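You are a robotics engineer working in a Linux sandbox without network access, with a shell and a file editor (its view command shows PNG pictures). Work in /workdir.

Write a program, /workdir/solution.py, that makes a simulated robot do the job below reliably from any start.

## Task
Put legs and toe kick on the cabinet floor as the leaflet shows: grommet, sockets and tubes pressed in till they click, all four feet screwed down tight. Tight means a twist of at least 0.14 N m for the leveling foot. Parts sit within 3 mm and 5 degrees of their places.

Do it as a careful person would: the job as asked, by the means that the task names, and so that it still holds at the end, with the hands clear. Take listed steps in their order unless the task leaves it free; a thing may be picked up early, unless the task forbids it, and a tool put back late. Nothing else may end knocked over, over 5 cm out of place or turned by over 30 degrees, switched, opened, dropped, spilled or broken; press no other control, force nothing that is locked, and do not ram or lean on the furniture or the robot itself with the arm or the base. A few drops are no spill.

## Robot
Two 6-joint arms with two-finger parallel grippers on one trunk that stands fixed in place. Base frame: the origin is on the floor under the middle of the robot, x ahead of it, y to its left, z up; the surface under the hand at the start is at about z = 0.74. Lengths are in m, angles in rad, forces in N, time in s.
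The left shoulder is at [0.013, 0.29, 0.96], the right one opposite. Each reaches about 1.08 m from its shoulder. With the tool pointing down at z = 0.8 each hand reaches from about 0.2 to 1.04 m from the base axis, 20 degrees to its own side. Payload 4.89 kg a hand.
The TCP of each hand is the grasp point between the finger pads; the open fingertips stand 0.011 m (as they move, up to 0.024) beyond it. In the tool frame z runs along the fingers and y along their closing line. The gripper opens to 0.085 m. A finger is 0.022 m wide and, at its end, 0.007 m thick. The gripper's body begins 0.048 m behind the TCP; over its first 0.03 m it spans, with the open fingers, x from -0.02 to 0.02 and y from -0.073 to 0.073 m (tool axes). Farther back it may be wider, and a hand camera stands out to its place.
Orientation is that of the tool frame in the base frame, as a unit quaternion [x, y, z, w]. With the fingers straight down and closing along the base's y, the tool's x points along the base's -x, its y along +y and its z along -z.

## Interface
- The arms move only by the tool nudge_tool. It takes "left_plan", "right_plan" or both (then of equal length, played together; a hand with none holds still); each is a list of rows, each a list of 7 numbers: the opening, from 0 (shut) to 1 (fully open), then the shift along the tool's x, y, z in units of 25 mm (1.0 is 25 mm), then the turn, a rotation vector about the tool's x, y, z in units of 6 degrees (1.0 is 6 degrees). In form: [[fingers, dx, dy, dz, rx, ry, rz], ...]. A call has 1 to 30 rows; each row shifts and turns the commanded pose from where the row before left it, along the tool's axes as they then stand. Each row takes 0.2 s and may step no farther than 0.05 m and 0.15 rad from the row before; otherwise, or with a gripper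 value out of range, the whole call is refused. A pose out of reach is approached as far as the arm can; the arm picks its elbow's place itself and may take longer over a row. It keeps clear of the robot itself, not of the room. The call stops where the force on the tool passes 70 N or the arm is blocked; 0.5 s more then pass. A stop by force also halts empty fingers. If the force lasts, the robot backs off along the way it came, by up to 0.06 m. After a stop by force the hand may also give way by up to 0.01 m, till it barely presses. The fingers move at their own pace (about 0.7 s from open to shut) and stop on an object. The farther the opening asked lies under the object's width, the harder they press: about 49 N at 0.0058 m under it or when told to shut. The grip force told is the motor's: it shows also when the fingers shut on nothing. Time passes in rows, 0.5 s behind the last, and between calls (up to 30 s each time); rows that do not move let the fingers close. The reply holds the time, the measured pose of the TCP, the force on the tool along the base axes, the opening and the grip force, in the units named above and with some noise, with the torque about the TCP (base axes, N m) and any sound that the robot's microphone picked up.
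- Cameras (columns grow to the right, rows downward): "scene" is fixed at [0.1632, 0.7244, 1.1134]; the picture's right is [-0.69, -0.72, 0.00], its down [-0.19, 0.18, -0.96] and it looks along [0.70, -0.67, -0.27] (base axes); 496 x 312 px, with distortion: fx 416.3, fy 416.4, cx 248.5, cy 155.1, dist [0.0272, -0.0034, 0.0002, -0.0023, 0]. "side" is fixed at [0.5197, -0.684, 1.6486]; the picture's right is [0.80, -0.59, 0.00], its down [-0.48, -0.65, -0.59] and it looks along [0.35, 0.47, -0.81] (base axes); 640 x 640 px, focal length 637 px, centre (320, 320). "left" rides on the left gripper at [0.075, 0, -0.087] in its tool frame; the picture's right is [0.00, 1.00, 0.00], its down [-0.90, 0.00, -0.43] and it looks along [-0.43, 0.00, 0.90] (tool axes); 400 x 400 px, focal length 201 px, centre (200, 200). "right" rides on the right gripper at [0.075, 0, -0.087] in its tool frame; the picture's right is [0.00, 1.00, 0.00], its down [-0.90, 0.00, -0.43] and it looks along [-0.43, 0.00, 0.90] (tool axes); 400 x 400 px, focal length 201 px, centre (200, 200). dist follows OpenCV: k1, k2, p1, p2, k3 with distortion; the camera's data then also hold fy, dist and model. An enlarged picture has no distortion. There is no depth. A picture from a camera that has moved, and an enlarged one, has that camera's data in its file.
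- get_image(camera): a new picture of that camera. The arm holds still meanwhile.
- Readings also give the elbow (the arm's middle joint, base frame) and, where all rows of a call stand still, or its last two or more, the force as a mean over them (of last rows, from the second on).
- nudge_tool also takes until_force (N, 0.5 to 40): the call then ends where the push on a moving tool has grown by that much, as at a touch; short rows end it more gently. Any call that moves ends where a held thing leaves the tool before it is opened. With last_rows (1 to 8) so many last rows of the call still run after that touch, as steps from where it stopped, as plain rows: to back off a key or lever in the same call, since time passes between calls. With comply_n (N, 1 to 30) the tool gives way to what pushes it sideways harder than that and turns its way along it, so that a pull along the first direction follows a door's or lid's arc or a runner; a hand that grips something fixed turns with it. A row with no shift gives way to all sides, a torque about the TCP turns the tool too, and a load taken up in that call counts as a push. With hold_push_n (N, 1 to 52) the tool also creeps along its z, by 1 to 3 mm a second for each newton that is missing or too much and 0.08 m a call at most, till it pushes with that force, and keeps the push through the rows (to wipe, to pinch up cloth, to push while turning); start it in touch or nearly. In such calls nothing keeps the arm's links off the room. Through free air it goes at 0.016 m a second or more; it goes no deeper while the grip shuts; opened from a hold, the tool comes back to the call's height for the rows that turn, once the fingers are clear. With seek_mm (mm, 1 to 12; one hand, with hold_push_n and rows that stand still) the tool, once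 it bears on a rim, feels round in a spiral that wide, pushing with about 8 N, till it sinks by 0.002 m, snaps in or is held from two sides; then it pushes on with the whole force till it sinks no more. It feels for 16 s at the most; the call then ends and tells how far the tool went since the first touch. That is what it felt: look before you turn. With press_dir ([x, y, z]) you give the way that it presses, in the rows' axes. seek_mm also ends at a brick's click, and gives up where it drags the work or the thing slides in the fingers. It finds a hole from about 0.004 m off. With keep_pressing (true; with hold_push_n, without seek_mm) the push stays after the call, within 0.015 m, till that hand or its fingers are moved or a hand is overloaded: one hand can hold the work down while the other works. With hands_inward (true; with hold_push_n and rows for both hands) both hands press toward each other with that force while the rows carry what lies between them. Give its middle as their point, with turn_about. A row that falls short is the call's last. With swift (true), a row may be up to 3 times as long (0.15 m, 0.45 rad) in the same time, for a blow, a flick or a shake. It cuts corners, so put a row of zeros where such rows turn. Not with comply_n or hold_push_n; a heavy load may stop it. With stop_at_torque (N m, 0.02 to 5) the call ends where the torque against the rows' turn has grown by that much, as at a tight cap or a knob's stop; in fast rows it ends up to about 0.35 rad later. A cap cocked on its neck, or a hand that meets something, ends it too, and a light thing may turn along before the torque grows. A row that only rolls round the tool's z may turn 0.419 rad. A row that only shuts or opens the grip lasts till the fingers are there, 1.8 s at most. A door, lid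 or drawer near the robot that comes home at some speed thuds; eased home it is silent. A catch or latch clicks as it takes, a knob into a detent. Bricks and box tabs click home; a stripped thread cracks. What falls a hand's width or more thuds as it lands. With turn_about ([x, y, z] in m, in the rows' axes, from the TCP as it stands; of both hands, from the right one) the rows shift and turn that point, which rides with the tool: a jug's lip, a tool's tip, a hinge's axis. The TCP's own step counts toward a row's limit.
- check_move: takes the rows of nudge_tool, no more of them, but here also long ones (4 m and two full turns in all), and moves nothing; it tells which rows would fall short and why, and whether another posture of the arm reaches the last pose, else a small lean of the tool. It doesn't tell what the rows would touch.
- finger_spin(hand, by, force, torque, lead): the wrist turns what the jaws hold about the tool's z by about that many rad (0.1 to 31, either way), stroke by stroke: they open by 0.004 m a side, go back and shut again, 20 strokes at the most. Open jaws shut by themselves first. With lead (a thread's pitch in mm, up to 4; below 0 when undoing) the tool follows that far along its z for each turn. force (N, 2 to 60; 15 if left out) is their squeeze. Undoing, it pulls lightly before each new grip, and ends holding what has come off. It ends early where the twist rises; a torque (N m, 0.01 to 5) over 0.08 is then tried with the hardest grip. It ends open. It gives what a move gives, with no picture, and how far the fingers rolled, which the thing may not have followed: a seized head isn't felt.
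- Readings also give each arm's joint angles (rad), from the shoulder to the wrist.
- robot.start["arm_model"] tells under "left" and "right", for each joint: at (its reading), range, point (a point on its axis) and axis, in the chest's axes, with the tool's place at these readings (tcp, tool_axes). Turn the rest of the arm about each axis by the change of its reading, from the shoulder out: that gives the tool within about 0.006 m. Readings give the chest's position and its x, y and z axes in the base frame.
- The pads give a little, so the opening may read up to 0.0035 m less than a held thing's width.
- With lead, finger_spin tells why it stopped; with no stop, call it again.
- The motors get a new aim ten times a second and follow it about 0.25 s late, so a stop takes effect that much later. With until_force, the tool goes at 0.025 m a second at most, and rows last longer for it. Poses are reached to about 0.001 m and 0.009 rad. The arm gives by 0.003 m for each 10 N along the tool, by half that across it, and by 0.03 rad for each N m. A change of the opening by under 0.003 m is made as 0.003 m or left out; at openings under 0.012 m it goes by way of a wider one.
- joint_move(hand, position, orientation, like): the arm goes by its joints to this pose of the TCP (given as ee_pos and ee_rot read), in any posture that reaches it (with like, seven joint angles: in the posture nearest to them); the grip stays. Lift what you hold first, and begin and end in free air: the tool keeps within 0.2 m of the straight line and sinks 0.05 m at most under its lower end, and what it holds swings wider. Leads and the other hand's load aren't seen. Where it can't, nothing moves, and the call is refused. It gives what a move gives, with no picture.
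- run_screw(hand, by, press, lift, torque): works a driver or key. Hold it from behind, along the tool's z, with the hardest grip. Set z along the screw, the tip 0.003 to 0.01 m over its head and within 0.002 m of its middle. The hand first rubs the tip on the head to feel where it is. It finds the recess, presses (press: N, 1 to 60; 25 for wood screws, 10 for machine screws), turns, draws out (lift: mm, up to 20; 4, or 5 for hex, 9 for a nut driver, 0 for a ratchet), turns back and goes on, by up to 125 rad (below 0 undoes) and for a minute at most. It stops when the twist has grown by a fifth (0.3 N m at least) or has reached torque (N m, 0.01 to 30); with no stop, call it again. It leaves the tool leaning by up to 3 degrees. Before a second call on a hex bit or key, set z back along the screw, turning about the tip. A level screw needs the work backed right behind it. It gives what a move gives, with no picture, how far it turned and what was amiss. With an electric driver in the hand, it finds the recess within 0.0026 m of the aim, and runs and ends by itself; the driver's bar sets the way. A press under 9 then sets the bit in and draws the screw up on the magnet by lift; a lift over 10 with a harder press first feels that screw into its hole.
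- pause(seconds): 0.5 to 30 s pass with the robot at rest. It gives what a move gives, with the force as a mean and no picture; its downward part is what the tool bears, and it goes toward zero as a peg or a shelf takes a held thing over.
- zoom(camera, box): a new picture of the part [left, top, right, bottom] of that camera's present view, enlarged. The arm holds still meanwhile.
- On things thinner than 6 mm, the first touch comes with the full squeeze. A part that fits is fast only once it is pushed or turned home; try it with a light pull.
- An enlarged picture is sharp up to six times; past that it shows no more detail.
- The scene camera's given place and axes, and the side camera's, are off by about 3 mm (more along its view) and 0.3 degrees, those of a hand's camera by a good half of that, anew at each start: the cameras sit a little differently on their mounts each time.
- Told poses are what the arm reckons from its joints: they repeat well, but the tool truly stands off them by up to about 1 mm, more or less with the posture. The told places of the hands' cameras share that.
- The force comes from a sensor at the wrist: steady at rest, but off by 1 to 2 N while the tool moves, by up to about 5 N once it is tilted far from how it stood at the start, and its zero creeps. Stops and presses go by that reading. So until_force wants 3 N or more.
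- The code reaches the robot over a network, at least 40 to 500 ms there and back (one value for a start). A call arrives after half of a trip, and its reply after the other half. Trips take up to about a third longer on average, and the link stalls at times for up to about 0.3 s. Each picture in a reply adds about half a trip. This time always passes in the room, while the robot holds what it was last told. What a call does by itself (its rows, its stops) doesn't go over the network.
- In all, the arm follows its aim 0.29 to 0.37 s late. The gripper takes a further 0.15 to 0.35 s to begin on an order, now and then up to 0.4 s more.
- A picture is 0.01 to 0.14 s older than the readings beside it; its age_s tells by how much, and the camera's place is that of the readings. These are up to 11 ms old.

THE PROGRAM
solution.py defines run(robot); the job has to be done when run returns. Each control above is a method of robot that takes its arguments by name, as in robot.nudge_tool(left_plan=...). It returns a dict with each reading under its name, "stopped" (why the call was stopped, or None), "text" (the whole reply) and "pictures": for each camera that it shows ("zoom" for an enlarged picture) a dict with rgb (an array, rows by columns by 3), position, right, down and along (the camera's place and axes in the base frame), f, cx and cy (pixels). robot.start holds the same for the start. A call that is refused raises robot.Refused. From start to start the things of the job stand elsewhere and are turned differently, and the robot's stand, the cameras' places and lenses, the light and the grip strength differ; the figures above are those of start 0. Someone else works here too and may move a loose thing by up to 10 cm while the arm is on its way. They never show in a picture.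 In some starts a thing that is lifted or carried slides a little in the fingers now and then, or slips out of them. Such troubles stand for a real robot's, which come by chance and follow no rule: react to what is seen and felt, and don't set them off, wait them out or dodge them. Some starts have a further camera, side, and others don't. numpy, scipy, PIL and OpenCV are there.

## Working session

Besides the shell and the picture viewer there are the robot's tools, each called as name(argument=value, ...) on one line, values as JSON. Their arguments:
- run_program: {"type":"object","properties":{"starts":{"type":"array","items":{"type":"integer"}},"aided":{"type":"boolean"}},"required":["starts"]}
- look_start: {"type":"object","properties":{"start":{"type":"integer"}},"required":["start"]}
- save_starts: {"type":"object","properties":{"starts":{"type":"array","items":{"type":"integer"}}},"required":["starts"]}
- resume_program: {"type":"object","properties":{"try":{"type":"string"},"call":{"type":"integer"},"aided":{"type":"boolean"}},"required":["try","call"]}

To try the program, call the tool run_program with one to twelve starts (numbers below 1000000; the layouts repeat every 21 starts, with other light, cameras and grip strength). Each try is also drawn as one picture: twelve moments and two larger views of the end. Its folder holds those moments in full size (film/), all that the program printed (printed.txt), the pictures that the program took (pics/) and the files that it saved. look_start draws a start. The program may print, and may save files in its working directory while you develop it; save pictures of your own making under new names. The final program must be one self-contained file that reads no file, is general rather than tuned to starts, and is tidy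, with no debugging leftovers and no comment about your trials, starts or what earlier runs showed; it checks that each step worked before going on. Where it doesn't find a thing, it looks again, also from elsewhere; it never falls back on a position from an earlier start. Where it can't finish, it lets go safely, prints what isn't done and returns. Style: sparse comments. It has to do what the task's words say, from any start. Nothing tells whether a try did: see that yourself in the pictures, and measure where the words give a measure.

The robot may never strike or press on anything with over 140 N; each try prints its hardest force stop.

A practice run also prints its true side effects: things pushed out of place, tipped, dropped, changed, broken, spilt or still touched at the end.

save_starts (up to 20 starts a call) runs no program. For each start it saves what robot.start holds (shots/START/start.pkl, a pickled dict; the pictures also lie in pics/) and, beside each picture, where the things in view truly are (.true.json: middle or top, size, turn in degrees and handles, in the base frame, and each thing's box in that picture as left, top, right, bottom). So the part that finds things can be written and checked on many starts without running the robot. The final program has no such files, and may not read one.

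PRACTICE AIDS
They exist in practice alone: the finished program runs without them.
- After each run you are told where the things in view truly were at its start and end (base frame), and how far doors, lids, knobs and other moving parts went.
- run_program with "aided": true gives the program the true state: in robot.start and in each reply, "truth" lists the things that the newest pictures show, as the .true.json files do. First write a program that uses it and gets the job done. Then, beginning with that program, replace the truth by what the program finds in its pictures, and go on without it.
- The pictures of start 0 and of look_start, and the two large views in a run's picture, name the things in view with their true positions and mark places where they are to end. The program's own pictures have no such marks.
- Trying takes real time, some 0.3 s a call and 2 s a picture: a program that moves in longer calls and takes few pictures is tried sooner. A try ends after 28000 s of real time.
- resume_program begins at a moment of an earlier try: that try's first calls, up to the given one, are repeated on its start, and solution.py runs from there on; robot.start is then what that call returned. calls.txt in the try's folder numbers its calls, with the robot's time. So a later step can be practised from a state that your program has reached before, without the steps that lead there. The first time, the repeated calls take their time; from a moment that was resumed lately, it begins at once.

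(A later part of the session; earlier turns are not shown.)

```bash
cd /workdir && ls && wc -l src/*.py && cat mk.sh && cat edit.py
```

```text
cal.pkl
chk.py
devwrap.py
drops.py
dv.py
edit.py
exp1.py
exp2.py
exp3.py
exp4.py
exp5.py
explib.py
fake.py
lf.pkl
mk.sh
mont.py
o1.txt
o2.txt
old
p1.py
p2.py
p3.py
pics
r1.pkl
r2.pkl
runs
shots
sm.py
solution.py
src
start0
t1.py
t10.py
t11.py
t12.py
t13.py
t14.py
t15.py
t16.py
t17.py
t18.py
t19.py
t2.py
t20.py
t21.py
t3.py
t4.py
t5.py
t6.py
t7.py
t8.py
t9.py
truth.py
view
vt.py
  166 src/a_kin.py
  161 src/b_shapes.py
  161 src/c_view.py
   70 src/d_panel.py
  243 src/e_find.py
  380 src/f_plan.py
  142 src/g_arm.py
  511 src/h_job.py
 1834 total
#!/bin/sh
# mk.sh final | mk.sh "DROP dict" STOP_AT
cd /workdir
if [ "$1" = final ]; then cat src/*.py > solution.py; else cat src/*.py devwrap.py > solution.py; echo "DROP = ${1:-dict()}; STOP_AT = ${2:-0}" >> solution.py; fi
python3 -c "import solution"; rm -rf __pycache__
def sub(p,*pairs):
    p='/workdir/src/'+p if not p.startswith('/') else p
    s=open(p).read()
    for a,b in pairs:
        if isinstance(a,tuple):
            i=s.index(a[0]); j=s.index(a[1],i) if a[1] else len(s); s=s[:i]+b+s[j:]
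        else:
            assert s.count(a)==1,(p,a,s.count(a)); s=s.replace(a,b)
    open(p,'w').write(s)
```

```bash
cd /workdir && cat src/f_plan.py
```

```text
# ---------------------------------------------------------------- planning

HOVER, SHOVE = 0.05, 0.05
LEANS = np.array([0, 10, 20, 28, 36, 45, 54, 70, 90, 110, 125, 135, 144]) * DEG
Grasp = namedtuple("Grasp", "tool width opening cost")
Stance = namedtuple("Stance", "cost tool")
Move = namedtuple("Move", "cost arm thing grasp pick put goal final")


GLIMPSED, SEEN, EXAMINED = range(3)  # how far a thing's shape and pose are trusted


class Thing:
    def __init__(self, guess, trust):
        self.merit, self.shape, self.T = guess
        self.trust, self.seen_from, self.last_view = trust, np.inf, None
        self.fitted, self.hard_to_see, self.failed = False, False, []

    def seen_as(self, guess, view):
        """Takes the pose that a view gives, unless it was seen from nearer before."""
        distance, self.last_view = norm(self.middle - view.eye), view
        if distance < max(self.seen_from, 0.22):
            (self.merit, self.shape, self.T), self.seen_from = guess, distance

    @property
    def middle(self):
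        return carry(self.T, self.shape.middle)

    @property
    def blocks(self):
        return [(self.T @ T, half, radius) for T, half, radius in self.shape.blocks]

    @property
    def screens(self):
        """Groups of points whose hulls hide what lies behind the thing."""
        return [carry(T, np.vstack([circle(corner, radius, 12)[0] for corner in corners(*zip(-half, half))]))
                for T, half, radius in self.blocks]


class Solids:
    """Blocks over a level floor, for asking how much room is left."""

    def __init__(self, blocks, floor):
        self.frames = np.array([inverse(T) for T, _, _ in blocks])
        self.halves, self.radii = np.array([b[1] for b in blocks])[:, None], np.array([b[2] for b in blocks])[:, None]
        self.floor = floor

    def distances(self, points):
        x, y, z = np.moveaxis(np.abs(carry_each(self.frames, points)) - self.halves, -1, 0)
        across = np.where((x > 0) & (y > 0), np.hypot(x, y), np.maximum(x, y)) - self.radii
        return np.where((across > 0) & (z > 0), np.hypot(across, z), np.maximum(across, z)).min(axis=0)

    def room(self, arm, T, opening, load=None):
        """The least gap that the arm leaves at a pose; below 0 if it collides or can't reach."""
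        balls = arm.balls(T, opening, load)
        if balls is None or lowest_point(*balls) < self.floor or arm.meets_other(*balls):
            return -1.0
        return (self.distances(balls[0]) - balls[1]).min()


def lowest_point(points, radii):
    return (points[:, 2] - radii * np.where(radii > 0.02, 1.2, 1)).min()


def lean_of(T):
    return np.arccos(np.clip(-T[2, 2], -1, 1))


def backed(T, rise=HOVER):
    """The tool drawn back along its own axis."""
    return shifted(T, T[:3, 2] * rise / T[2, 2])


def round_grasps(shape, final):
    """Ways to hold a turned part, leant about the closing line: (tool, width, cost)."""
    def both_ways(lean, at, depth, cost=0.0, width=shape.width, aside=0.0):
        for side in (1, -1) if lean else (1,):
            R = aimed(0, side * lean)
            yield pose(Z * at + (depth - fingertip(width)) * R[:, 2] + side * aside * R[:, 0], R), width, cost

    lowest = 0.004 if shape is GROMMET and not final else shape.lowest
    for lean in LEANS[LEANS <= (shape.steepest if final else np.pi)]:
        sin, cos = np.sin(lean), np.cos(lean)
        if shape is TUBE and lean > 30 * DEG:
            yield from both_ways(lean, shape.grip_at, (0.0128 - 0.011 * abs(cos)) / sin)
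            for at, width in () if final else ((0.018, 0.03), (0.04, 0.03), (0.074, 0.026)):
                yield from both_ways(lean, at - 0.012 * cos, (0.006 - 0.011 * abs(cos)) / sin, 1.5, width)
        elif cos > 0.5 and (depth := (shape.grip_at - lowest - 0.011 * sin) / cos) > 0.0025:
            yield from both_ways(lean, shape.grip_at, min(depth, 0.018))
        elif not final:
            yield from both_ways(lean, shape.brim, 0.008, 0.5, shape.brim_width)
            if cos < -0.5:
                radius, _, length = shape.drums[0]
                depth = min(0.008, 0.42 * length)
                yield from both_ways(lean, length - 0.0012 - depth * (sin - cos), depth, 1, 2 * radius, 0.011 - depth)
    if not final:  # shallow holds, for a part that has come to lie against something
        yield from both_ways(0, shape.height, 0.007, 3, 0.026 if shape is TUBE else shape.width)
        if shape is not TUBE:
            yield from both_ways(np.pi / 2, shape.brim, 0.002, 3, shape.brim_width)


def kick_grasps(final):
    """Ways to hold the toe kick: by the board's faces, or by a ring to stand it up."""
    for roll in (np.eye(3), turn(Z * np.pi)):
        for lean, along in itertools.product(np.array([0, 12, -12, 25, -25]) * DEG, (0, 0.04, -0.04)):
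            R = aimed(0, lean) @ roll
            yield pose([along, 0, 0.064] + (0.018 - fingertip(KICK.width)) * R[:, 2], R), KICK.width, 1.5 * (along != 0)
        for ring, lean in itertools.product([] if final else KICK.rings, LEANS[LEANS > 25 * DEG]):
            R = aimed(-np.pi / 2, lean) @ roll
            yield pose(ring + (0.012 - fingertip(2 * KICK.rim)) * R[:, 2], R), 2 * KICK.rim, 0.5


@functools.cache
def grasps(shape, final):
    """Each way to hold a part, as the tool's pose in the part's frame, with a wide and a narrow opening."""
    return [Grasp(tool, width, round(width + spare, 4), cost + tight)
            for tool, width, cost in (kick_grasps(final) if shape is KICK else round_grasps(shape, final))
            for spare, tight in ((0.02, 0), (0.01, 1.2))]


def tipped(shape, T, tool):
    """Eases a steep lean of the tool by setting the part down on its edge, from where it drops into its rest."""
    by = np.clip(lean_of(tool) - 45 * DEG, 0, 15 * DEG) * unit(cross(Z, tool[:3, 2]))
    heights = [carry(U, shape.hull)[:, 2].min() for U in (T, turned_about(T, T[:3, 3], by))]
    return shifted(turned_about(tool, T[:3, 3], by), Z * (heights[0] - heights[1]))


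def stances(arm, shape, T, grasp, solids, rise, may_tip):
    """The tool poses from which the arm can take or leave a part at T, best first."""
    rolls = [0, 7, 14, 19, -7, -14, -19]
    spins = [0] if shape is KICK else range(0, 360, 10) if upright(T) else rolls + [180 + roll for roll in rolls]
    steepest = (66 if shape is KICK else 56) * DEG
    found = []
    for spin in spins:
        tool = T @ pose(Z * 0, turn(Z * spin * DEG)) @ grasp.tool
        lean = lean_of(tool)
        if may_tip and 45 * DEG < lean < 70 * DEG:
            tool = tipped(shape, T, tool)
        q = arm.kin.solve(tool) if lean_of(tool) < steepest else None
        if q is None or arm.kin.solve(shifted(tool, Z * rise)) is None:
            continue
        room = solids.room(arm, tool, grasp.opening)
        for other in (backed(tool, 0.02), backed(tool), shifted(tool, Z * 0.02), shifted(tool, Z * rise)):
            room = min(room, solids.room(arm, other, grasp.opening)) if room > 0.003 else room
        if room > 0.003:
            strain = ramp(q[2], 0.6, 0.2) + ramp(abs(q[5]), 2.2, 3) / 2 + abs(q[5]) / 20 + abs(q[4] - np.pi / 2) / 4
            found.append(Stance(3 * ramp(room, 0.015, 0.003) ** 2 + strain + lean + abs(tool[2, 1]), tool))
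    return sorted(found, key=lambda stance: stance.cost)


class Bench:
    """What stands on the bench, and the moves that can be made among it."""

    def __init__(self, panel, arms):
        self.panel, self.arms = panel, arms
        self.things, self.fixtures, self.screens, self.kick_axis = [], [], [], np.zeros(3)
        self.known_ground = list(carry(panel, corners((-0.13, 0.13), (-0.18, 0.18), [0])))

    def add_leaflet(self, edge):
        sheet = edge @ pose(Z * 0, turn(Y * LEAFLET_LEAN)) @ pose(Z * LEAFLET_HALF[2])
        half = LEAFLET_HALF + 0.015 * Y
        self.fixtures.append((sheet, half, 0))
        self.screens.append(np.vstack([carry(sheet, corners(*zip(-half, half))),
                                       carry(edge, corners([0.2], (-half[1], half[1]), [0]))]))

    def add_rest(self, kick):
        self.fixtures.append((kick @ pose(0.006 * Z), (0.09, 0.03, 0.014), 0))

    def seat(self, shape, hole):
        if shape is KICK:
            return self.panel @ pose((HOLES[3, 0] - KICK.rings[0, 1]) * X, turn(-Z * np.pi / 2))
        return pose(carry(self.panel, HOLES[hole] + Z * shape.seat))

    def loose(self, *shapes):
        return [thing for thing in self.things if thing.shape in shapes and not thing.fitted]

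    def expected(self):
        """The turned shapes of which some are still loose."""
        fitted = [thing.shape for thing in self.things if thing.fitted]
        return [shape for shape in ROUNDS if fitted.count(shape) < (1 if shape is GROMMET else 4)]

    def forget(self, thing):
        if thing.shape is KICK:
            self.kick_axis = thing.T[:3, 0]
        self.things = [other for other in self.things if other is not thing]

    def drop_glimpses(self):
        self.things = [thing for thing in self.things if thing.trust > GLIMPSED or thing.merit > CERTAIN]

    def hiding(self, things):
        return self.screens + [points for thing in things for points in thing.screens]

    def around(self, thing):
        """The screens of everything but this thing."""
        return self.hiding(other for other in self.things if other is not thing and other.trust > GLIMPSED)

    def ground(self, point):
        return self.panel[2, 3] if over_panel(self.panel, point) else TABLE

    def solids(self, floor, *without):
        blocks = self.fixtures + [b for thing in self.things if thing not in without for b in thing.blocks]
        if floor != self.panel[2, 3]:
            jig = [self.panel @ pose(PANEL_MIDDLE + corner - 0.001 * Z) for corner in corners((-0.107, 0.107), (-0.147, 0.147), [0])]
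            blocks += [(self.panel @ pose(PANEL_MIDDLE), PANEL_HALF, 0)] + [(T, (0.036, 0.036, 0.008), 0) for T in jig]
        return Solids(blocks, floor)

    def route(self, arm, goal):
        """A path of tool poses to the goal, raised only as far as the things in the way need."""
        thing, opening, load, margin = None, arm.opening, None, 0.016
        if arm.load:
            thing, opening = arm.load.thing, arm.load.grasp.width
            load = carry(inverse(arm.load.grasp.tool), thing.shape.hull)
            margin = 0.03 if thing.shape is KICK else 0.02
        start = arm.kin.within_reach(arm.aim, 0.02, SLACK)
        if start is None or arm.kin.solve(goal, SLACK) is None:
            raise Trouble(f"the {arm.side} arm is out of its range")
        floor = min(lowest_point(*arm.balls(T, opening, load)) - 0.004 for T in (start, goal))
        solids = self.solids(min(TABLE + 0.045, floor), thing)
        margin = min(margin, *[solids.room(arm, T, opening, load) - 0.002 for T in (start, goal)])
        low = min(start[2, 3], goal[2, 3])
        for inward, rise in itertools.product((0, 0.1), (0, 0.015, 0.03, 0.05, 0.075, 0.1, 0.13, 0.17, 0.22)):
            stops = [arm.kin.within_reach(shifted(T, Z * max(0, low + rise - T[2, 3]) - X * inward), slack=SLACK)
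                     for T in (start, goal)]
            if any(T is None for T in stops):
                continue
            joints = [arm.kin.solve(T, SLACK) for T in (start, *stops, goal)]
            legs = [[arm.kin.forward(q) for q in np.linspace(a, b, 2 + int(norm(b - a) / 0.018))]
                    for a, b in zip(joints, joints[1:]) if norm(b - a) > 1e-3]
            if all(solids.room(arm, T, opening, load) >= margin for leg in legs for T in leg):
                return [T for leg in legs for T in thinned(leg, 0.026 if thing else 0.042)] + [goal]
        raise Trouble(f"no clear way for the {arm.side} arm")

    def on_bench(self, points, margin):
        """Whether points lie over the part of the bench that things were seen to stand on."""
        known, points = (carry(inverse(self.panel), p)[:, :2] for p in (self.known_ground, points))
        return np.all((points > known.min(axis=0) - margin) & (points < known.max(axis=0) + margin))

    def staging(self, thing, goal, rest):
        """Free places to put a part down for a new grasp, as (point, yaw), nearest to its way first."""
        shape, known = thing.shape, carry(inverse(self.panel), self.known_ground)[:, :2]
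        low, high = known.min(axis=0), known.max(axis=0)
        spots = carry(self.panel, corners(np.arange(low[0], high[0], 0.03), np.arange(low[1], high[1], 0.03), [0]))
        spots = [p * [1, 1, 0] + Z * TABLE for p in spots if not over_panel(self.panel, p, 0.03)]
        turned = shape is KICK or not upright(resting(shape, rest, spots[0], 0))
        if not turned:
            spots += list(carry(self.panel, [(0, 0.07, 0), (0, -0.07, 0), (0.07, 0, 0), (-0.07, 0, 0)]))

        def detour(p):
            stretch = min(norm((p - arm.kin.base)[:2]) for arm in self.arms)
            return norm(p - thing.middle) + norm(p - goal[:3, 3]) + 3 * max(0, stretch - 0.72)

        used = []
        for p in sorted(spots, key=detour):
            if len(used) >= 16 or any(norm(p - other) < 0.055 for other in used):
                continue
            solids = self.solids(p[2], thing)
            for yaw in np.arange(0, 360, 30 if turned else 360) * DEG:
                hull = carry(resting(shape, rest, p, yaw), shape.hull)
                if self.on_bench(hull, 0.025) and solids.distances(hull).min() > (0.025 if p[2] == TABLE else 0.011):
                    used += [] if used and used[-1] is p else [p]
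                    yield p, yaw

    def options(self, thing, T, final, picking):
        """For each arm and grasp, a function that gives the best stance at T, or None."""
        solids = self.solids(self.ground(carry(T, thing.shape.middle)), thing)
        rise = HOVER if picking or not final else thing.shape.entry + 0.025
        may_tip = not (picking or final or thing.shape in (TUBE, KICK))

        @functools.cache
        def best(arm, index):
            grasp = grasps(thing.shape, final)[index]
            return next(iter(stances(arm, thing.shape, T, grasp, solids, rise, may_tip)), None)

        return best

    def cheapest(self, thing, picks, puts, goal, final):
        """The best move of a thing to the goal, or None."""
        moves = []
        for arm in self.arms:
            for index, grasp in enumerate(grasps(thing.shape, final)):
                pick = picks(arm, index)
                put = pick and puts(arm, index)
                if put:
                    failures = sum(2 * (move.arm is arm and move.grasp is grasp) + 0.5 for move in thing.failed)
                    cost = pick.cost + put.cost + grasp.cost + failures + 0.5 * (EXAMINED - thing.trust)
                    moves.append(Move(cost, arm, thing, grasp, pick.tool, put.tool, goal, final))
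        return min(moves, key=lambda move: move.cost, default=None)

    def relays(self, thing, goal, rest):
        """Moves that put a thing down in one of its rests, from where a new grasp takes it further."""
        picks, seats = self.options(thing, thing.T, False, True), self.options(thing, goal, True, False)
        if not self.cheapest(thing, picks, picks, goal, False):
            return
        final = rest == 0
        for spot in self.staging(thing, goal, rest):
            stage, onward = resting(thing.shape, rest, *spot), goal if final else resting(thing.shape, 0, *spot)
            first = self.cheapest(thing, picks, self.options(thing, stage, False, False), stage, False)
            puts = seats if final else self.options(thing, onward, False, False)
            second = first and self.cheapest(thing, self.options(thing, stage, final, True), puts, onward, final)
            if second:
                yield first._replace(cost=first.cost + second.cost + 1.5)

    def plan(self, shape, goal):
        """The next move that brings a part of this shape to the goal, straight or by way of new grasps."""
        things = self.loose(shape)
        found = [move for thing in things if (move := self.cheapest(
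            thing, self.options(thing, thing.T, True, True), self.options(thing, goal, True, False), goal, True))]
        if all(move.cost > 6 for move in found):
            found += [move for thing in things for move in itertools.islice(self.relays(thing, goal, 0), 6)]
        if shape is not TUBE and not found:
            found += [move for thing in things for move in itertools.islice(self.relays(thing, goal, 2), 6)]
        return min(found, key=lambda move: move.cost, default=None)

    def clearing(self, shape):
        """A move that takes a neighbour out of the way of a part that can't be got at, or None."""
        pairs = [(norm(stuck.middle - thing.middle), stuck, thing)
                 for stuck in self.loose(shape) for thing in self.loose(*ROUNDS) if thing is not stuck]
        for distance, stuck, thing in sorted(pairs, key=lambda pair: pair[0]):
            picks = self.options(thing, thing.T, False, True)
            for spot in self.staging(thing, thing.T, 0) if distance < 0.11 else []:
                stage = resting(thing.shape, 0, *spot)
                if norm(spot[0] - stuck.middle) > 0.13:
                    if move := self.cheapest(thing, picks, self.options(thing, stage, False, False), stage, False):
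                        return move
        return None

    def shove(self, thing):
        """The best way to push a hemmed-in part into the open with shut fingers, as (arm, start, end), or None."""
        ground, hull, found = self.ground(thing.middle), carry(thing.T, thing.shape.hull), []
        solids, others = self.solids(ground), self.solids(ground, thing)
        for way in circle(Z * 0, 1, 24)[0]:
            gaps = [others.distances(hull + way * by).min() for by in np.linspace(0, SHOVE, 5)]
            if min(gaps) < gaps[0] - 0.001 or not self.on_bench(hull + way * SHOVE, 0.08):
                continue
            behind = thing.middle * [1, 1, 0] - way * (((thing.middle - hull) @ way).max() + 0.014)
            heading = np.arctan2(way[1], way[0])
            for arm, height, yaw, lean, roll in itertools.product(
                    self.arms, (0.008, 0.023), np.arange(8) * np.pi / 4, (0, 0.35, 0.7), np.arange(4) * np.pi / 2):
                R = turn(-turn(Z * yaw) @ Y * lean) @ aimed(heading + roll)
                start = pose(behind + Z * (ground + height) - R[:, 2] * fingertip(0), R)
                end = shifted(start, way * SHOVE)
                rooms = itertools.chain((solids.room(arm, T, 0) for T in (start, backed(start, 0.02), backed(start))),
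                                        (others.room(arm, T, 0) for T in between(start, end, 0.012) + [backed(end)]))
                if all(room > 0.003 for room in rooms):
                    found.append((min(gaps[-1], 0.03) - 0.01 * lean - 0.3 * height - 0.02 * way[0], arm, start, end))
        return max(found, key=lambda option: option[0])[1:] if found else None

    def stroke(self, foot):
        """The best way to turn a foot: the arm, the tool's pose where a stroke begins, and the stroke's angle."""
        solids, best = self.solids(self.panel[2, 3], foot), (0, None)
        centre, sink = foot.T[:3, 3], THREAD_PITCH * (THREAD_TURNS + 0.5)
        for arm, grasp in itertools.product(self.arms, grasps(FOOT, True)):
            if grasp.cost:
                continue
            run, roll = [], None
            for spin in np.arange(0, -720, -10) * DEG:
                tool = turned_about(foot.T @ grasp.tool, centre, Z * spin)
                room = min(solids.room(arm, T, grasp.opening) for T in (tool, shifted(tool, -Z * sink), backed(tool, 0.03)))
                q = arm.kin.solve(tool)
                before, roll = roll, q[5] if q is not None and room > 0.004 else None
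                if roll is None or before is None or abs(roll - before) > 1:
                    run = []
                run.append(tool)
                angle = min((len(run) - 1) // 3 * 30, 270) * DEG
                worth = np.sqrt(angle) * (1 - lean_of(tool) / 2)
                if worth > best[0] + 1e-6:
                    best = worth, (arm, grasp, run[0], angle)
        return best[1]


def thinned(path, step=0.042):
    """Picks from a dense path as few poses as keep each row short enough."""
    kept = [path[0]]
    for T, following in zip(path[1:], path[2:]):
        shift, angle = gap(kept[-1], following)
        if shift > step or angle > 0.14:
            kept.append(T)
    return kept + [path[-1]]
```

```bash
cd /workdir && cat src/h_job.py | head -c 29500
```

```text
# ---------------------------------------------------------------- looking about

# Places to look from, for the left hand: x, y, z, heading and lean in degrees. The right hand mirrors them.
OVERVIEW = [(0.76, 0.42, 1.05, 0, 0), (0.92, 0.36, 1.02, 0, 15), (0.78, 0.2, 1.05, 0, 0)]
ELSEWHERE = [(0.66, 0.3, 1.02, 0, 0), (0.7, 0.02, 1.05, 0, 0), (0.8, 0.28, 1.02, 90, 0), (0.9, 0.5, 1.0, 0, 15),
             (0.8, 0.4, 1.02, -90, 0), (0.92, 0.15, 1.02, 0, 20), (0.66, 0.55, 1.02, 0, 0), (0.8, 0.1, 1.02, -90, 0)]
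# Headings and leans to look at a point from.
PANEL_VIEWS = [(0, 0), (0, 25), (80, 0), (-90, 0), (-100, -25), (-170, -20)]
CLOSE_VIEWS = [(0, 0), (80, 15), (-90, 15), (0, 25), (45, 25), (-45, 25), (0, 40)]


class Scout:
    """Takes the arms about the bench and keeps track of what is on it."""

    def __init__(self, robot):
        self.arms, self.bench = [Arm(robot, "left"), Arm(robot, "right")], None

    def move_to(self, arm, goal):
        if self.bench:
            arm.glide(self.bench.route(arm, goal))
        else:
            joints = np.linspace(arm.kin.solve(arm.aim, SLACK), arm.kin.solve(goal), 150)
            arm.glide(thinned([arm.kin.forward(q) for q in joints]))

    def park(self, arm):
        if gap(arm.aim, arm.home)[0] > 0.02:
            self.move_to(arm, arm.home)

    def travel(self, arm, goal):
        self.park(self.arms[arm is self.arms[0]])
        self.move_to(arm, goal)

    def back_off(self):
        """Lifts a low hand off whatever it may have met."""
        for arm in self.arms:
            if arm.aim[2, 3] < TABLE + 0.17:
                arm.follow(between(arm.aim, backed(arm.aim, 0.03), 0.008), until_force=15)

    def look_from(self, arm, T, opening=FULL_OPEN):
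        arm.opening = min(arm.opening, opening)
        self.travel(arm, T)
        if arm.opening < opening:
            arm.jaws(opening)
        return arm.look()

    def views_from(self, posts):
        """A view from each of the posts, (arm, pose), that can be got to."""
        for arm, T in posts:
            if T is not None and self.bench.solids(TABLE).room(arm, T, FULL_OPEN) > 0.02:
                try:
                    view = self.look_from(arm, T)
                except Trouble:
                    self.back_off()
                else:
                    yield view

    def views_of(self, point, distance):
        arms = sorted(self.arms, key=lambda arm: -arm.outward * point[1])
        return self.views_from((arm, arm.aimed_at(point, distance, *angles, 0.06))
                               for arm in arms for angles in CLOSE_VIEWS)

    def views(self, near=None):
        """Views of the bench from one place after another, beginning with those of a point."""
        if near is not None:
            yield from itertools.islice(self.views_of(near * [1, 1, 0] + Z * TABLE, 0.33), 3)
        arms = sorted(self.arms, key=lambda arm: 0 if near is None else -arm.outward * near[1])
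        for places in (OVERVIEW + ELSEWHERE[:1], ELSEWHERE[1:]):
            yield from self.views_from((arm, arm.post(*place)) for arm in arms for place in places)

    def survey(self):
        """Finds the panel, calibrates both cameras on it, and finds the leaflet and the parts."""
        panel, overviews, closeups, panels = None, [], [], []
        for arm in self.arms:
            views = [self.look_from(arm, arm.post(*place)) for place in OVERVIEW]
            further = (self.look_from(arm, arm.post(*place)) for place in ELSEWHERE[1:])
            found = (find_panel(view) for view in itertools.chain(views[::-1], further))
            panel = next((T for T in found if T is not None), None) if panel is None else panel
            if panel is None:
                raise Trouble("the panel was not found")
            posts = [arm.aimed_at(panel[:3, 3], 0.29, *angles, 0.3) for angles in PANEL_VIEWS]
            near = [self.look_from(arm, T) for T in posts if T is not None]
            arm.correction, panel = calibrate(near, panel)
            for view in views + near:
                view.correct(arm.correction)
            overviews, closeups, panels = overviews + views, closeups + near, panels + [panel]
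        self.bench = Bench(between(*panels, gap(*panels)[0] / 1.5 + 1e-9)[0], self.arms)
        self.bench.add_leaflet(find_leaflet(overviews + closeups, self.bench.panel))
        self.bench.add_rest(self.find_toe_kick(itertools.chain(overviews, self.views()), 6).T)
        for view in overviews + closeups[::6]:
            self.notice(view, tumbled=False)

    def find_toe_kick(self, views, least):
        """Gathers views till they show the toe kick. Its ends look alike, so it is taken to have turned the least."""
        bench, seen = self.bench, []
        for view in views:
            seen.append(view)
            if len(seen) >= least:
                guess = find_kick(seen[-6:], bench.panel, bench.hiding(thing for thing in bench.things if thing.fitted))
                if guess.merit > 1.85:
                    kick = Thing(guess, EXAMINED)
                    if kick.T[:3, 0] @ bench.kick_axis + kick.T[2, 2] / 2 < 0:
                        kick.T = turned_about(kick.T, kick.middle, np.pi * kick.T[:3, 1])
                    bench.things.append(kick)
                    return kick
        raise Trouble("the toe kick was not found")

    def search(self, wanted, near=None):
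        """Looks about until all the wanted parts are known, and examines whatever might be one of them."""
        bench, views, dismissed, least = self.bench, self.views(near), [], CONVINCING + 0.1

        def lacking():
            return {shape for shape in wanted
                    if sum(thing.trust > GLIMPSED for thing in bench.loose(shape)) < wanted.count(shape)}

        if KICK in lacking():
            self.find_toe_kick(views, 3)
        while tones := {shape.tone for shape in lacking()}:
            leads = [thing for thing in bench.loose(*ROUNDS) if thing.trust == GLIMPSED and thing.shape.tone in tones
                     and thing.merit > least and not any(overlap(thing, other) for other in dismissed)]
            if leads:
                lead = best_of(leads)
                self.examine(lead)
                dismissed += [lead] if lead.trust == GLIMPSED else []
            elif view := next(views, None):
                self.notice(view)
                least -= 0.04
            else:
                break
        bench.drop_glimpses()

    def notice(self, view, near=None, tumbled=True):
        """Takes in a view. It may add parts, bear them out, cast doubt on them or show them gone."""
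        bench, unexplained = self.bench, []
        plastic = plastic_in(view, bench.panel)
        for thing in bench.loose(*ROUNDS):
            shape, clear = thing.shape, view.without(bench.around(thing))
            core = carry(thing.T, shape.middle + 0.7 * (shape.hull - shape.middle))
            in_sight = view.shown(core) > 0.9 and unit(view.eye - thing.middle)[2] > 0.5
            guess = best_of(slid(shape, thing.T, [v], 0.003) for v in (view, clear))
            if thing.trust > GLIMPSED and guess.merit > CONVINCING:
                thing.seen_as(guess, view)
            elif in_sight and sample(plastic, view.project(core)).mean() < 0.3:
                bench.forget(thing)
            else:
                unexplained.append(thing)
        explained = [thing for thing in bench.things if thing not in unexplained]
        taken = bench.solids(TABLE, *unexplained)
        rest = view.without(bench.hiding(explained))
        for guess in distinct(guess_rounds(rest, bench.panel, bench.expected(), near, 0.17, tumbled)):
            seen = Thing(guess, GLIMPSED)
            thing = next((thing for thing in unexplained if overlap(guess, thing)), None)
            if taken.distances(seen.middle[None])[0] < 0.008:
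                continue
            if thing is None:
                seen.seen_as(guess, view)
                bench.things.append(seen)
            elif not tumbled and same_place(thing, seen) and min(thing.merit, guess.merit) > CONVINCING:
                thing.trust = SEEN
                thing.seen_as(guess, view)
            elif guess.merit > (thing.merit if thing.trust == GLIMPSED else CERTAIN):
                (thing.merit, thing.shape, thing.T), thing.trust = guess, GLIMPSED

    def examine(self, thing):
        """Looks closely at a turned part to settle what it is and how it lies. Forgets it if nothing is there."""
        bench, views, guesses, best = self.bench, [], [], None
        hull = carry(thing.T, thing.shape.hull)
        for view in self.views_of(thing.middle, 0.26):
            paints(view, bench.panel)
            clear = view.without(bench.around(thing))
            if view.shown(hull) < 0.9 or clear.shown(hull) < 0.5:
                continue
            found = guess_rounds(clear, bench.panel, bench.expected(), thing.middle, 0.05)
            found = [guess for guess in found if guess.merit > 0.6]
            views, guesses = views + [clear], guesses + found
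            if found and found[0].merit > CERTAIN and thing.trust == SEEN and alike(found[0], thing, 0.006):
                best = found[0]
            if best or len(views) == 3 or not guesses:
                break
        best = best or guesses and identify(guesses, views)
        if best and best.merit > FAINT:
            thing.merit, thing.shape, thing.T = best
            thing.trust, thing.seen_from = EXAMINED, 0
        else:
            thing.trust = GLIMPSED
            bench.forget(thing)

    def confirm(self, move):
        """Looks at a part once more on the way to it. Gives the pose to take it from, or None if it needs a new plan."""
        bench, arm, thing = self.bench, move.arm, move.thing
        shape, before = thing.shape, Guess(thing.merit, thing.shape, thing.T)
        roomy = bench.solids(TABLE).room(arm, backed(move.pick), FULL_OPEN) > 0.008
        view = self.look_from(arm, backed(move.pick), FULL_OPEN if roomy else move.grasp.opening)
        if shape is KICK:
            strength, thing.T = fit(KICK, thing.T, [view], [0.008 * X, 0.008 * Y], [0.05 * Z])
            if strength < 0.7 or gap(before.T, thing.T)[0] > 0.01:
                bench.forget(thing)
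                self.search([KICK], thing.middle)
                return None
        self.notice(view, thing.middle)
        bench.drop_glimpses()
        if thing not in bench.things or thing.trust < EXAMINED:
            return None
        if shape is not KICK and thing.last_view is not view and not thing.hard_to_see:
            self.examine(thing)
            thing.hard_to_see = alike(before, thing, 0.003)
            return None
        pick = thing.T @ inverse(before.T) @ move.pick
        solids = bench.solids(bench.ground(thing.middle), thing)
        room = min(solids.room(arm, T, move.grasp.opening) for T in (pick, backed(pick, 0.02), shifted(pick, Z * HOVER)))
        return pick if room > 0.0015 else None

    def offsets(self, things):
        """How far each of these fitted things is seen from where it should be; endless if it is missing or askew."""
        centre = self.bench.panel[:3, 3] + 0.05 * Z
        views = list(self.views_from((arm, arm.aimed_at(centre, 0.32, *angles, 0.1))
                                     for arm in self.arms for angles in ((0, 25), (80, 0))))
        for thing in things:
            strength, T = settle(thing.shape, thing.T, views, [0.003, 0.003, 0.003, 0.02, 0.02, 0.02])
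            there = strength > 0.5 and T[2, 2] > np.cos(0.1 if thing.shape is KICK else 0.2)
            yield carry(T, thing.shape.middle) - thing.middle if there else np.full(3, np.inf)


# ---------------------------------------------------------------- the job

STEPS = [(GROMMET, [0]), (SOCKET, [1, 2, 3, 4]), (TUBE, [1, 2, 3, 4]), (KICK, [0]), (FOOT, [1, 2, 3, 4])]
HOLE_NAMES = ["", " at the back left", " at the back right", " at the front left", " at the front right"]
TIGHT = 0.3  # N m
SCREWED_DOWN = -Z * THREAD_PITCH * THREAD_TURNS
IN_PLACE = 0.0045  # what the task allows, and what the cameras may be off


class Job(Scout):
    def __init__(self, robot):
        super().__init__(robot)
        self.to_do = [(shape, hole) for shape, holes in STEPS for hole in holes]

    @property
    def wanted(self):
        return [shape for shape, _ in self.to_do]

    def pick_up(self, move):
        arm, name = move.arm, move.thing.shape.name
        arm.opening = move.grasp.opening
        arm.glide(between(arm.aim, backed(move.pick)) + [backed(move.pick)] * 2)
        allowed = 0.005 if arm.feel(move.pick, 7) else 0.002
        short = gap(arm.tool, move.pick)[0]
        if short > allowed:
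            arm.straight(backed(move.pick))
            raise Trouble(f"the hand met something on its way to the {name}")
        if short > 0.001 and not arm.reading["stopped"]:
            arm.trim(move.pick)
        arm.jaws(0)
        arm.rest()
        if abs(arm.width - (move.grasp.width - 0.001)) > 0.003:
            arm.let_go(move.grasp.opening)
            raise Trouble(f"the fingers did not close on the {name}")
        arm.load = move
        arm.straight(shifted(move.pick, Z * HOVER), 0.01)

    def put_down(self, move, put, goal):
        arm, thing = move.arm, move.thing
        self.travel(arm, shifted(put, Z * HOVER))
        arm.straight(shifted(put, 0.02 * Z))
        base = arm.force
        arm.feel(shifted(put, -0.006 * Z), 4)
        arm.unload(base)
        thing.T, thing.trust, thing.seen_from, thing.hard_to_see = goal, SEEN, np.inf, False
        arm.let_go(move.grasp.opening)

    def lower_in(self, arm, put, entry):
        """Lowers the held part into its seat; tells whether it has passed the seat's mouth."""
        above = shifted(put, Z * (entry + 0.012))
        arm.straight(above, 0.008)
        base = arm.force
        arm.trim(above, (1, 1, 0))
        for force in (5, 7, 9):
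            arm.feel(shifted(arm.aim, Z * (put[2, 3] - 0.002 - force * GIVE - arm.aim[2, 3])), force)
            if arm.tool[2, 3] - put[2, 3] < 0.006:
                break
            arm.follow(between(arm.aim, shifted(arm.aim, -Z * force * GIVE), 0.002))
            aside = (arm.force - base) * [1, 1, 0]
            arm.follow([shifted(arm.aim, 0.001 * unit(aside) * ramp(norm(aside), 0.7, 2))])
            arm.unload(base)
        return arm.tool[2, 3] - put[2, 3] < 0.7 * entry, base

    def insert(self, move):
        """Puts the held part in its seat. One that has slid in the fingers is off along the pads, so feel there first."""
        arm, thing, shape = move.arm, move.thing, move.thing.shape
        self.travel(arm, shifted(move.put, Z * (shape.entry + 0.025)))
        across, arm.clicked = move.put[:3, 1], False
        for along_pads, across_pads in ((0, 0), (3, 0), (-3, 0), (6, 0), (-6, 0), (0, 3), (0, -3)):
            put = shifted(move.put, (along_pads * cross(across, Z) + across_pads * across) / 1000)
            entered, base = self.lower_in(arm, put, shape.entry)
            if entered:
                break
            arm.straight(shifted(put, Z * (shape.entry + 0.012)), 0.008)
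        else:
            arm.straight(shifted(move.put, Z * (shape.entry + 0.025)))
            raise Trouble(f"the {shape.name} would not go into its seat")
        if shape in PRESS_OPENINGS:
            arm.press(base, 56, put[2, 3] - 0.006)
        arm.unload(base)
        thing.T = move.goal
        arm.let_go(move.grasp.opening)
        if shape in PRESS_OPENINGS and not arm.clicked:
            self.press_home(move)
        thing.fitted = True

    def press_home(self, move):
        """Presses a part that stands in its seat with the fingertips on its rim, until it clicks."""
        arm, shape, R = move.arm, move.thing.shape, move.put[:3, :3]
        arm.opening = PRESS_OPENINGS[shape]
        lowest_edge = Z * fingertip(arm.opening) - X * 0.011 * np.clip(R[2, 0] / 0.1, -1, 1)
        tool = pose(carry(move.goal, Z * shape.height) - R @ lowest_edge, R)
        self.move_to(arm, shifted(tool, 0.025 * Z))
        arm.rest()
        base = arm.force
        arm.feel(shifted(tool, -0.003 * Z), 5)
        arm.press(base, 60, tool[2, 3] - 0.004)
        arm.unload(base)
        arm.straight(shifted(tool, 0.03 * Z))
        if not arm.clicked:
            raise Trouble(f"the {shape.name} did not click")

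    def make(self, move):
        """Carries a move out. A part that can't be left at its goal is put back."""
        self.pick_up(move)
        try:
            if move.final:
                self.insert(move)
            else:
                self.put_down(move, move.put, move.goal)
        except Trouble:
            if move.arm.load:
                self.back_off()
                self.put_down(move, move.pick, move.thing.T)
            raise

    def dislodge(self, shape):
        """Pushes a part that can't be gripped where it lies a little way into the open. Tells whether there was one."""
        for thing in self.bench.loose(shape) if shape in ROUNDS else []:
            if plan := self.bench.shove(thing):
                arm, start, end = plan
                arm.opening = 0.0
                self.travel(arm, backed(start))
                if arm.feel(start, 6):
                    arm.feel(end, 8)
                self.bench.forget(thing)
                arm.straight(backed(arm.aim))
                self.search(self.wanted, arm.aim[:3, 3])
                return True
        return False

    def screw(self, foot):
        """Turns a foot down its thread, stroke by stroke, until it is tight."""
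        plan = self.bench.stroke(foot)
        if plan is None:
            raise Trouble("no arm can turn the foot")
        arm, grasp, start, stroke = plan
        centre = foot.T[:3, 3]

        def at(angle, wound):
            sunk = THREAD_PITCH * min(THREAD_TURNS, wound / (2 * np.pi))
            return shifted(turned_about(start, centre, -Z * angle), -Z * sunk)

        def swung():
            return (0.5 - rotvec(arm.tool[:3, :3] @ start[:3, :3].T)[2]) % (2 * np.pi) - 0.5

        def comes_tight(base):
            for _ in range(12):
                arm.rest()
                if arm.twist(centre) - base > TIGHT:
                    return True
                arm.follow([turned_about(arm.aim, centre, -Z * 0.01)])
            return False

        arm.opening, tight, turned = grasp.opening, False, 0.0
        self.travel(arm, backed(start, 0.03))
        if not arm.feel(start, 7):
            raise Trouble("the hand met something on its way to the foot")
        while turned < 2 * np.pi * (THREAD_TURNS + 2):
            arm.jaws(FOOT.width - 0.0055)
            arm.rest()
            if arm.width < FOOT.width - 0.004:
                break
            base, angles = arm.twist(centre), [0.0]
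            while angles[-1] < stroke:
                near_end = turned + angles[-1] > 2 * np.pi * (THREAD_TURNS - 0.4)
                angles.append(min(stroke, angles[-1] + (0.025 if near_end else 0.12)))
            tight = not arm.follow([at(a, turned + a) for a in angles[1:]], stop_at_torque=0.2) and comes_tight(base)
            turned += max(swung(), 0.2)
            if tight:
                break
            arm.jaws(grasp.opening)
            arm.glide([at(a, turned) for a in np.linspace(swung(), 0, 2 + int(abs(swung()) / 0.14))])
        arm.let_go(grasp.opening)
        if not tight:
            raise Trouble("the foot did not come tight")
        return turned / (2 * np.pi)

    def secure(self, thing):
        """Finishes a part that is on its seat. One that turns out not to be there counts as loose again."""
        if thing.shape is FOOT:
            try:
                if self.screw(thing) < THREAD_TURNS - 0.5 and norm(next(self.offsets([thing])) - SCREWED_DOWN) > 0.003:
                    raise Trouble("the foot came tight before it was down")
            except Trouble:
                self.back_off()
                offset = next(self.offsets([thing]))
                thing.fitted = norm(offset[:2]) < IN_PLACE and offset[2] < IN_PLACE
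                raise
            thing.T = shifted(thing.T, SCREWED_DOWN)
        elif thing.shape is KICK and norm(next(self.offsets([thing]))) > IN_PLACE:
            thing.fitted = False
            raise Trouble("the toe kick is not in its place")

    def next_move(self, shape, goal):
        """Plans a move. Where there is none, takes a fresh look at the parts, then makes room for them."""
        bench = self.bench
        self.search([shape] * self.wanted.count(shape))
        if move := bench.plan(shape, goal):
            return move
        stuck = bench.loose(shape)
        for thing in bench.loose(*ROUNDS):
            if any(norm(thing.middle - other.middle) < 0.12 for other in stuck):
                self.examine(thing)
        self.search([shape] * self.wanted.count(shape))
        return bench.plan(shape, goal) or bench.clearing(shape)

    def advance(self, move):
        """Takes one step toward making a move: a close look at its part, or the move itself."""
        thing = move.thing
        try:
            if thing.trust == EXAMINED:
                pick = self.confirm(move)
                if pick is None:
                    thing.failed.append(move)
                else:
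                    self.make(move._replace(pick=pick))
            elif thing.shape is KICK:
                self.bench.forget(thing)
                self.search([KICK], thing.middle)
            else:
                self.examine(thing)
        except Lost as lost:
            print(f"Looking again: {lost}.")
            self.bench.forget(thing)
            move.arm.rest(2)
            self.back_off()
            self.search(self.wanted, move.arm.aim[:3, 3])

    def fit_part(self, shape, hole):
        goal, move, troubles = self.bench.seat(shape, hole), None, 0
        for _ in range(30):
            try:
                if not (move and move.thing.fitted):
                    move = self.next_move(shape, goal)
                    if move:
                        self.advance(move)
                    elif not self.dislodge(shape):
                        break
                if move and move.thing.fitted:
                    self.secure(move.thing)
                    return
            except Trouble as trouble:
                troubles += 1
                if troubles == 8 or any(arm.load for arm in self.arms):
                    raise
                print(f"Trying again: {trouble}.")
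                self.back_off()
                if move:
                    move.thing.failed.append(move)
                    move.thing.trust = min(move.thing.trust, SEEN)
        raise Trouble(f"no {shape.name} could be brought to its place")

    def work(self):
        self.survey()
        self.search(self.wanted)
        self.bench.known_ground += [thing.middle for thing in self.bench.things if thing.trust > GLIMPSED]
        while self.to_do:
            self.fit_part(*self.to_do[0])
            self.to_do.pop(0)
        on_top = [thing for thing in self.bench.things if thing.fitted and thing.shape in (KICK, FOOT)]
        for thing, offset in zip(on_top, self.offsets(on_top)):
            if norm(offset) > IN_PLACE:
                print(f"Not done: a {thing.shape.name} is not seen in its place.")

    def stand_down(self):
        """Sets down whatever a hand still holds, and takes both hands clear."""
        for arm in self.arms:
            if arm.load:
                with contextlib.suppress(Trouble):
                    opening = arm.load.grasp.opening
                    arm.feel(shifted(arm.aim, Z * (TABLE - arm.aim[2, 3])), 4)
                    arm.let_go(opening)
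        for arm in sorted(self.arms, key=lambda arm: -gap(arm.aim, arm.home)[0]):
            with contextlib.suppress(Trouble):
                self.park(arm)


def run(robot):
    job = Job(robot)
    try:
        job.work()
    except Trouble as trouble:
        print(f"Stopped: {trouble}.")
    job.stand_down()
    for shape, hole in job.to_do:
        print(f"Not done: the {shape.name}{HOLE_NAMES[hole]}.")
```

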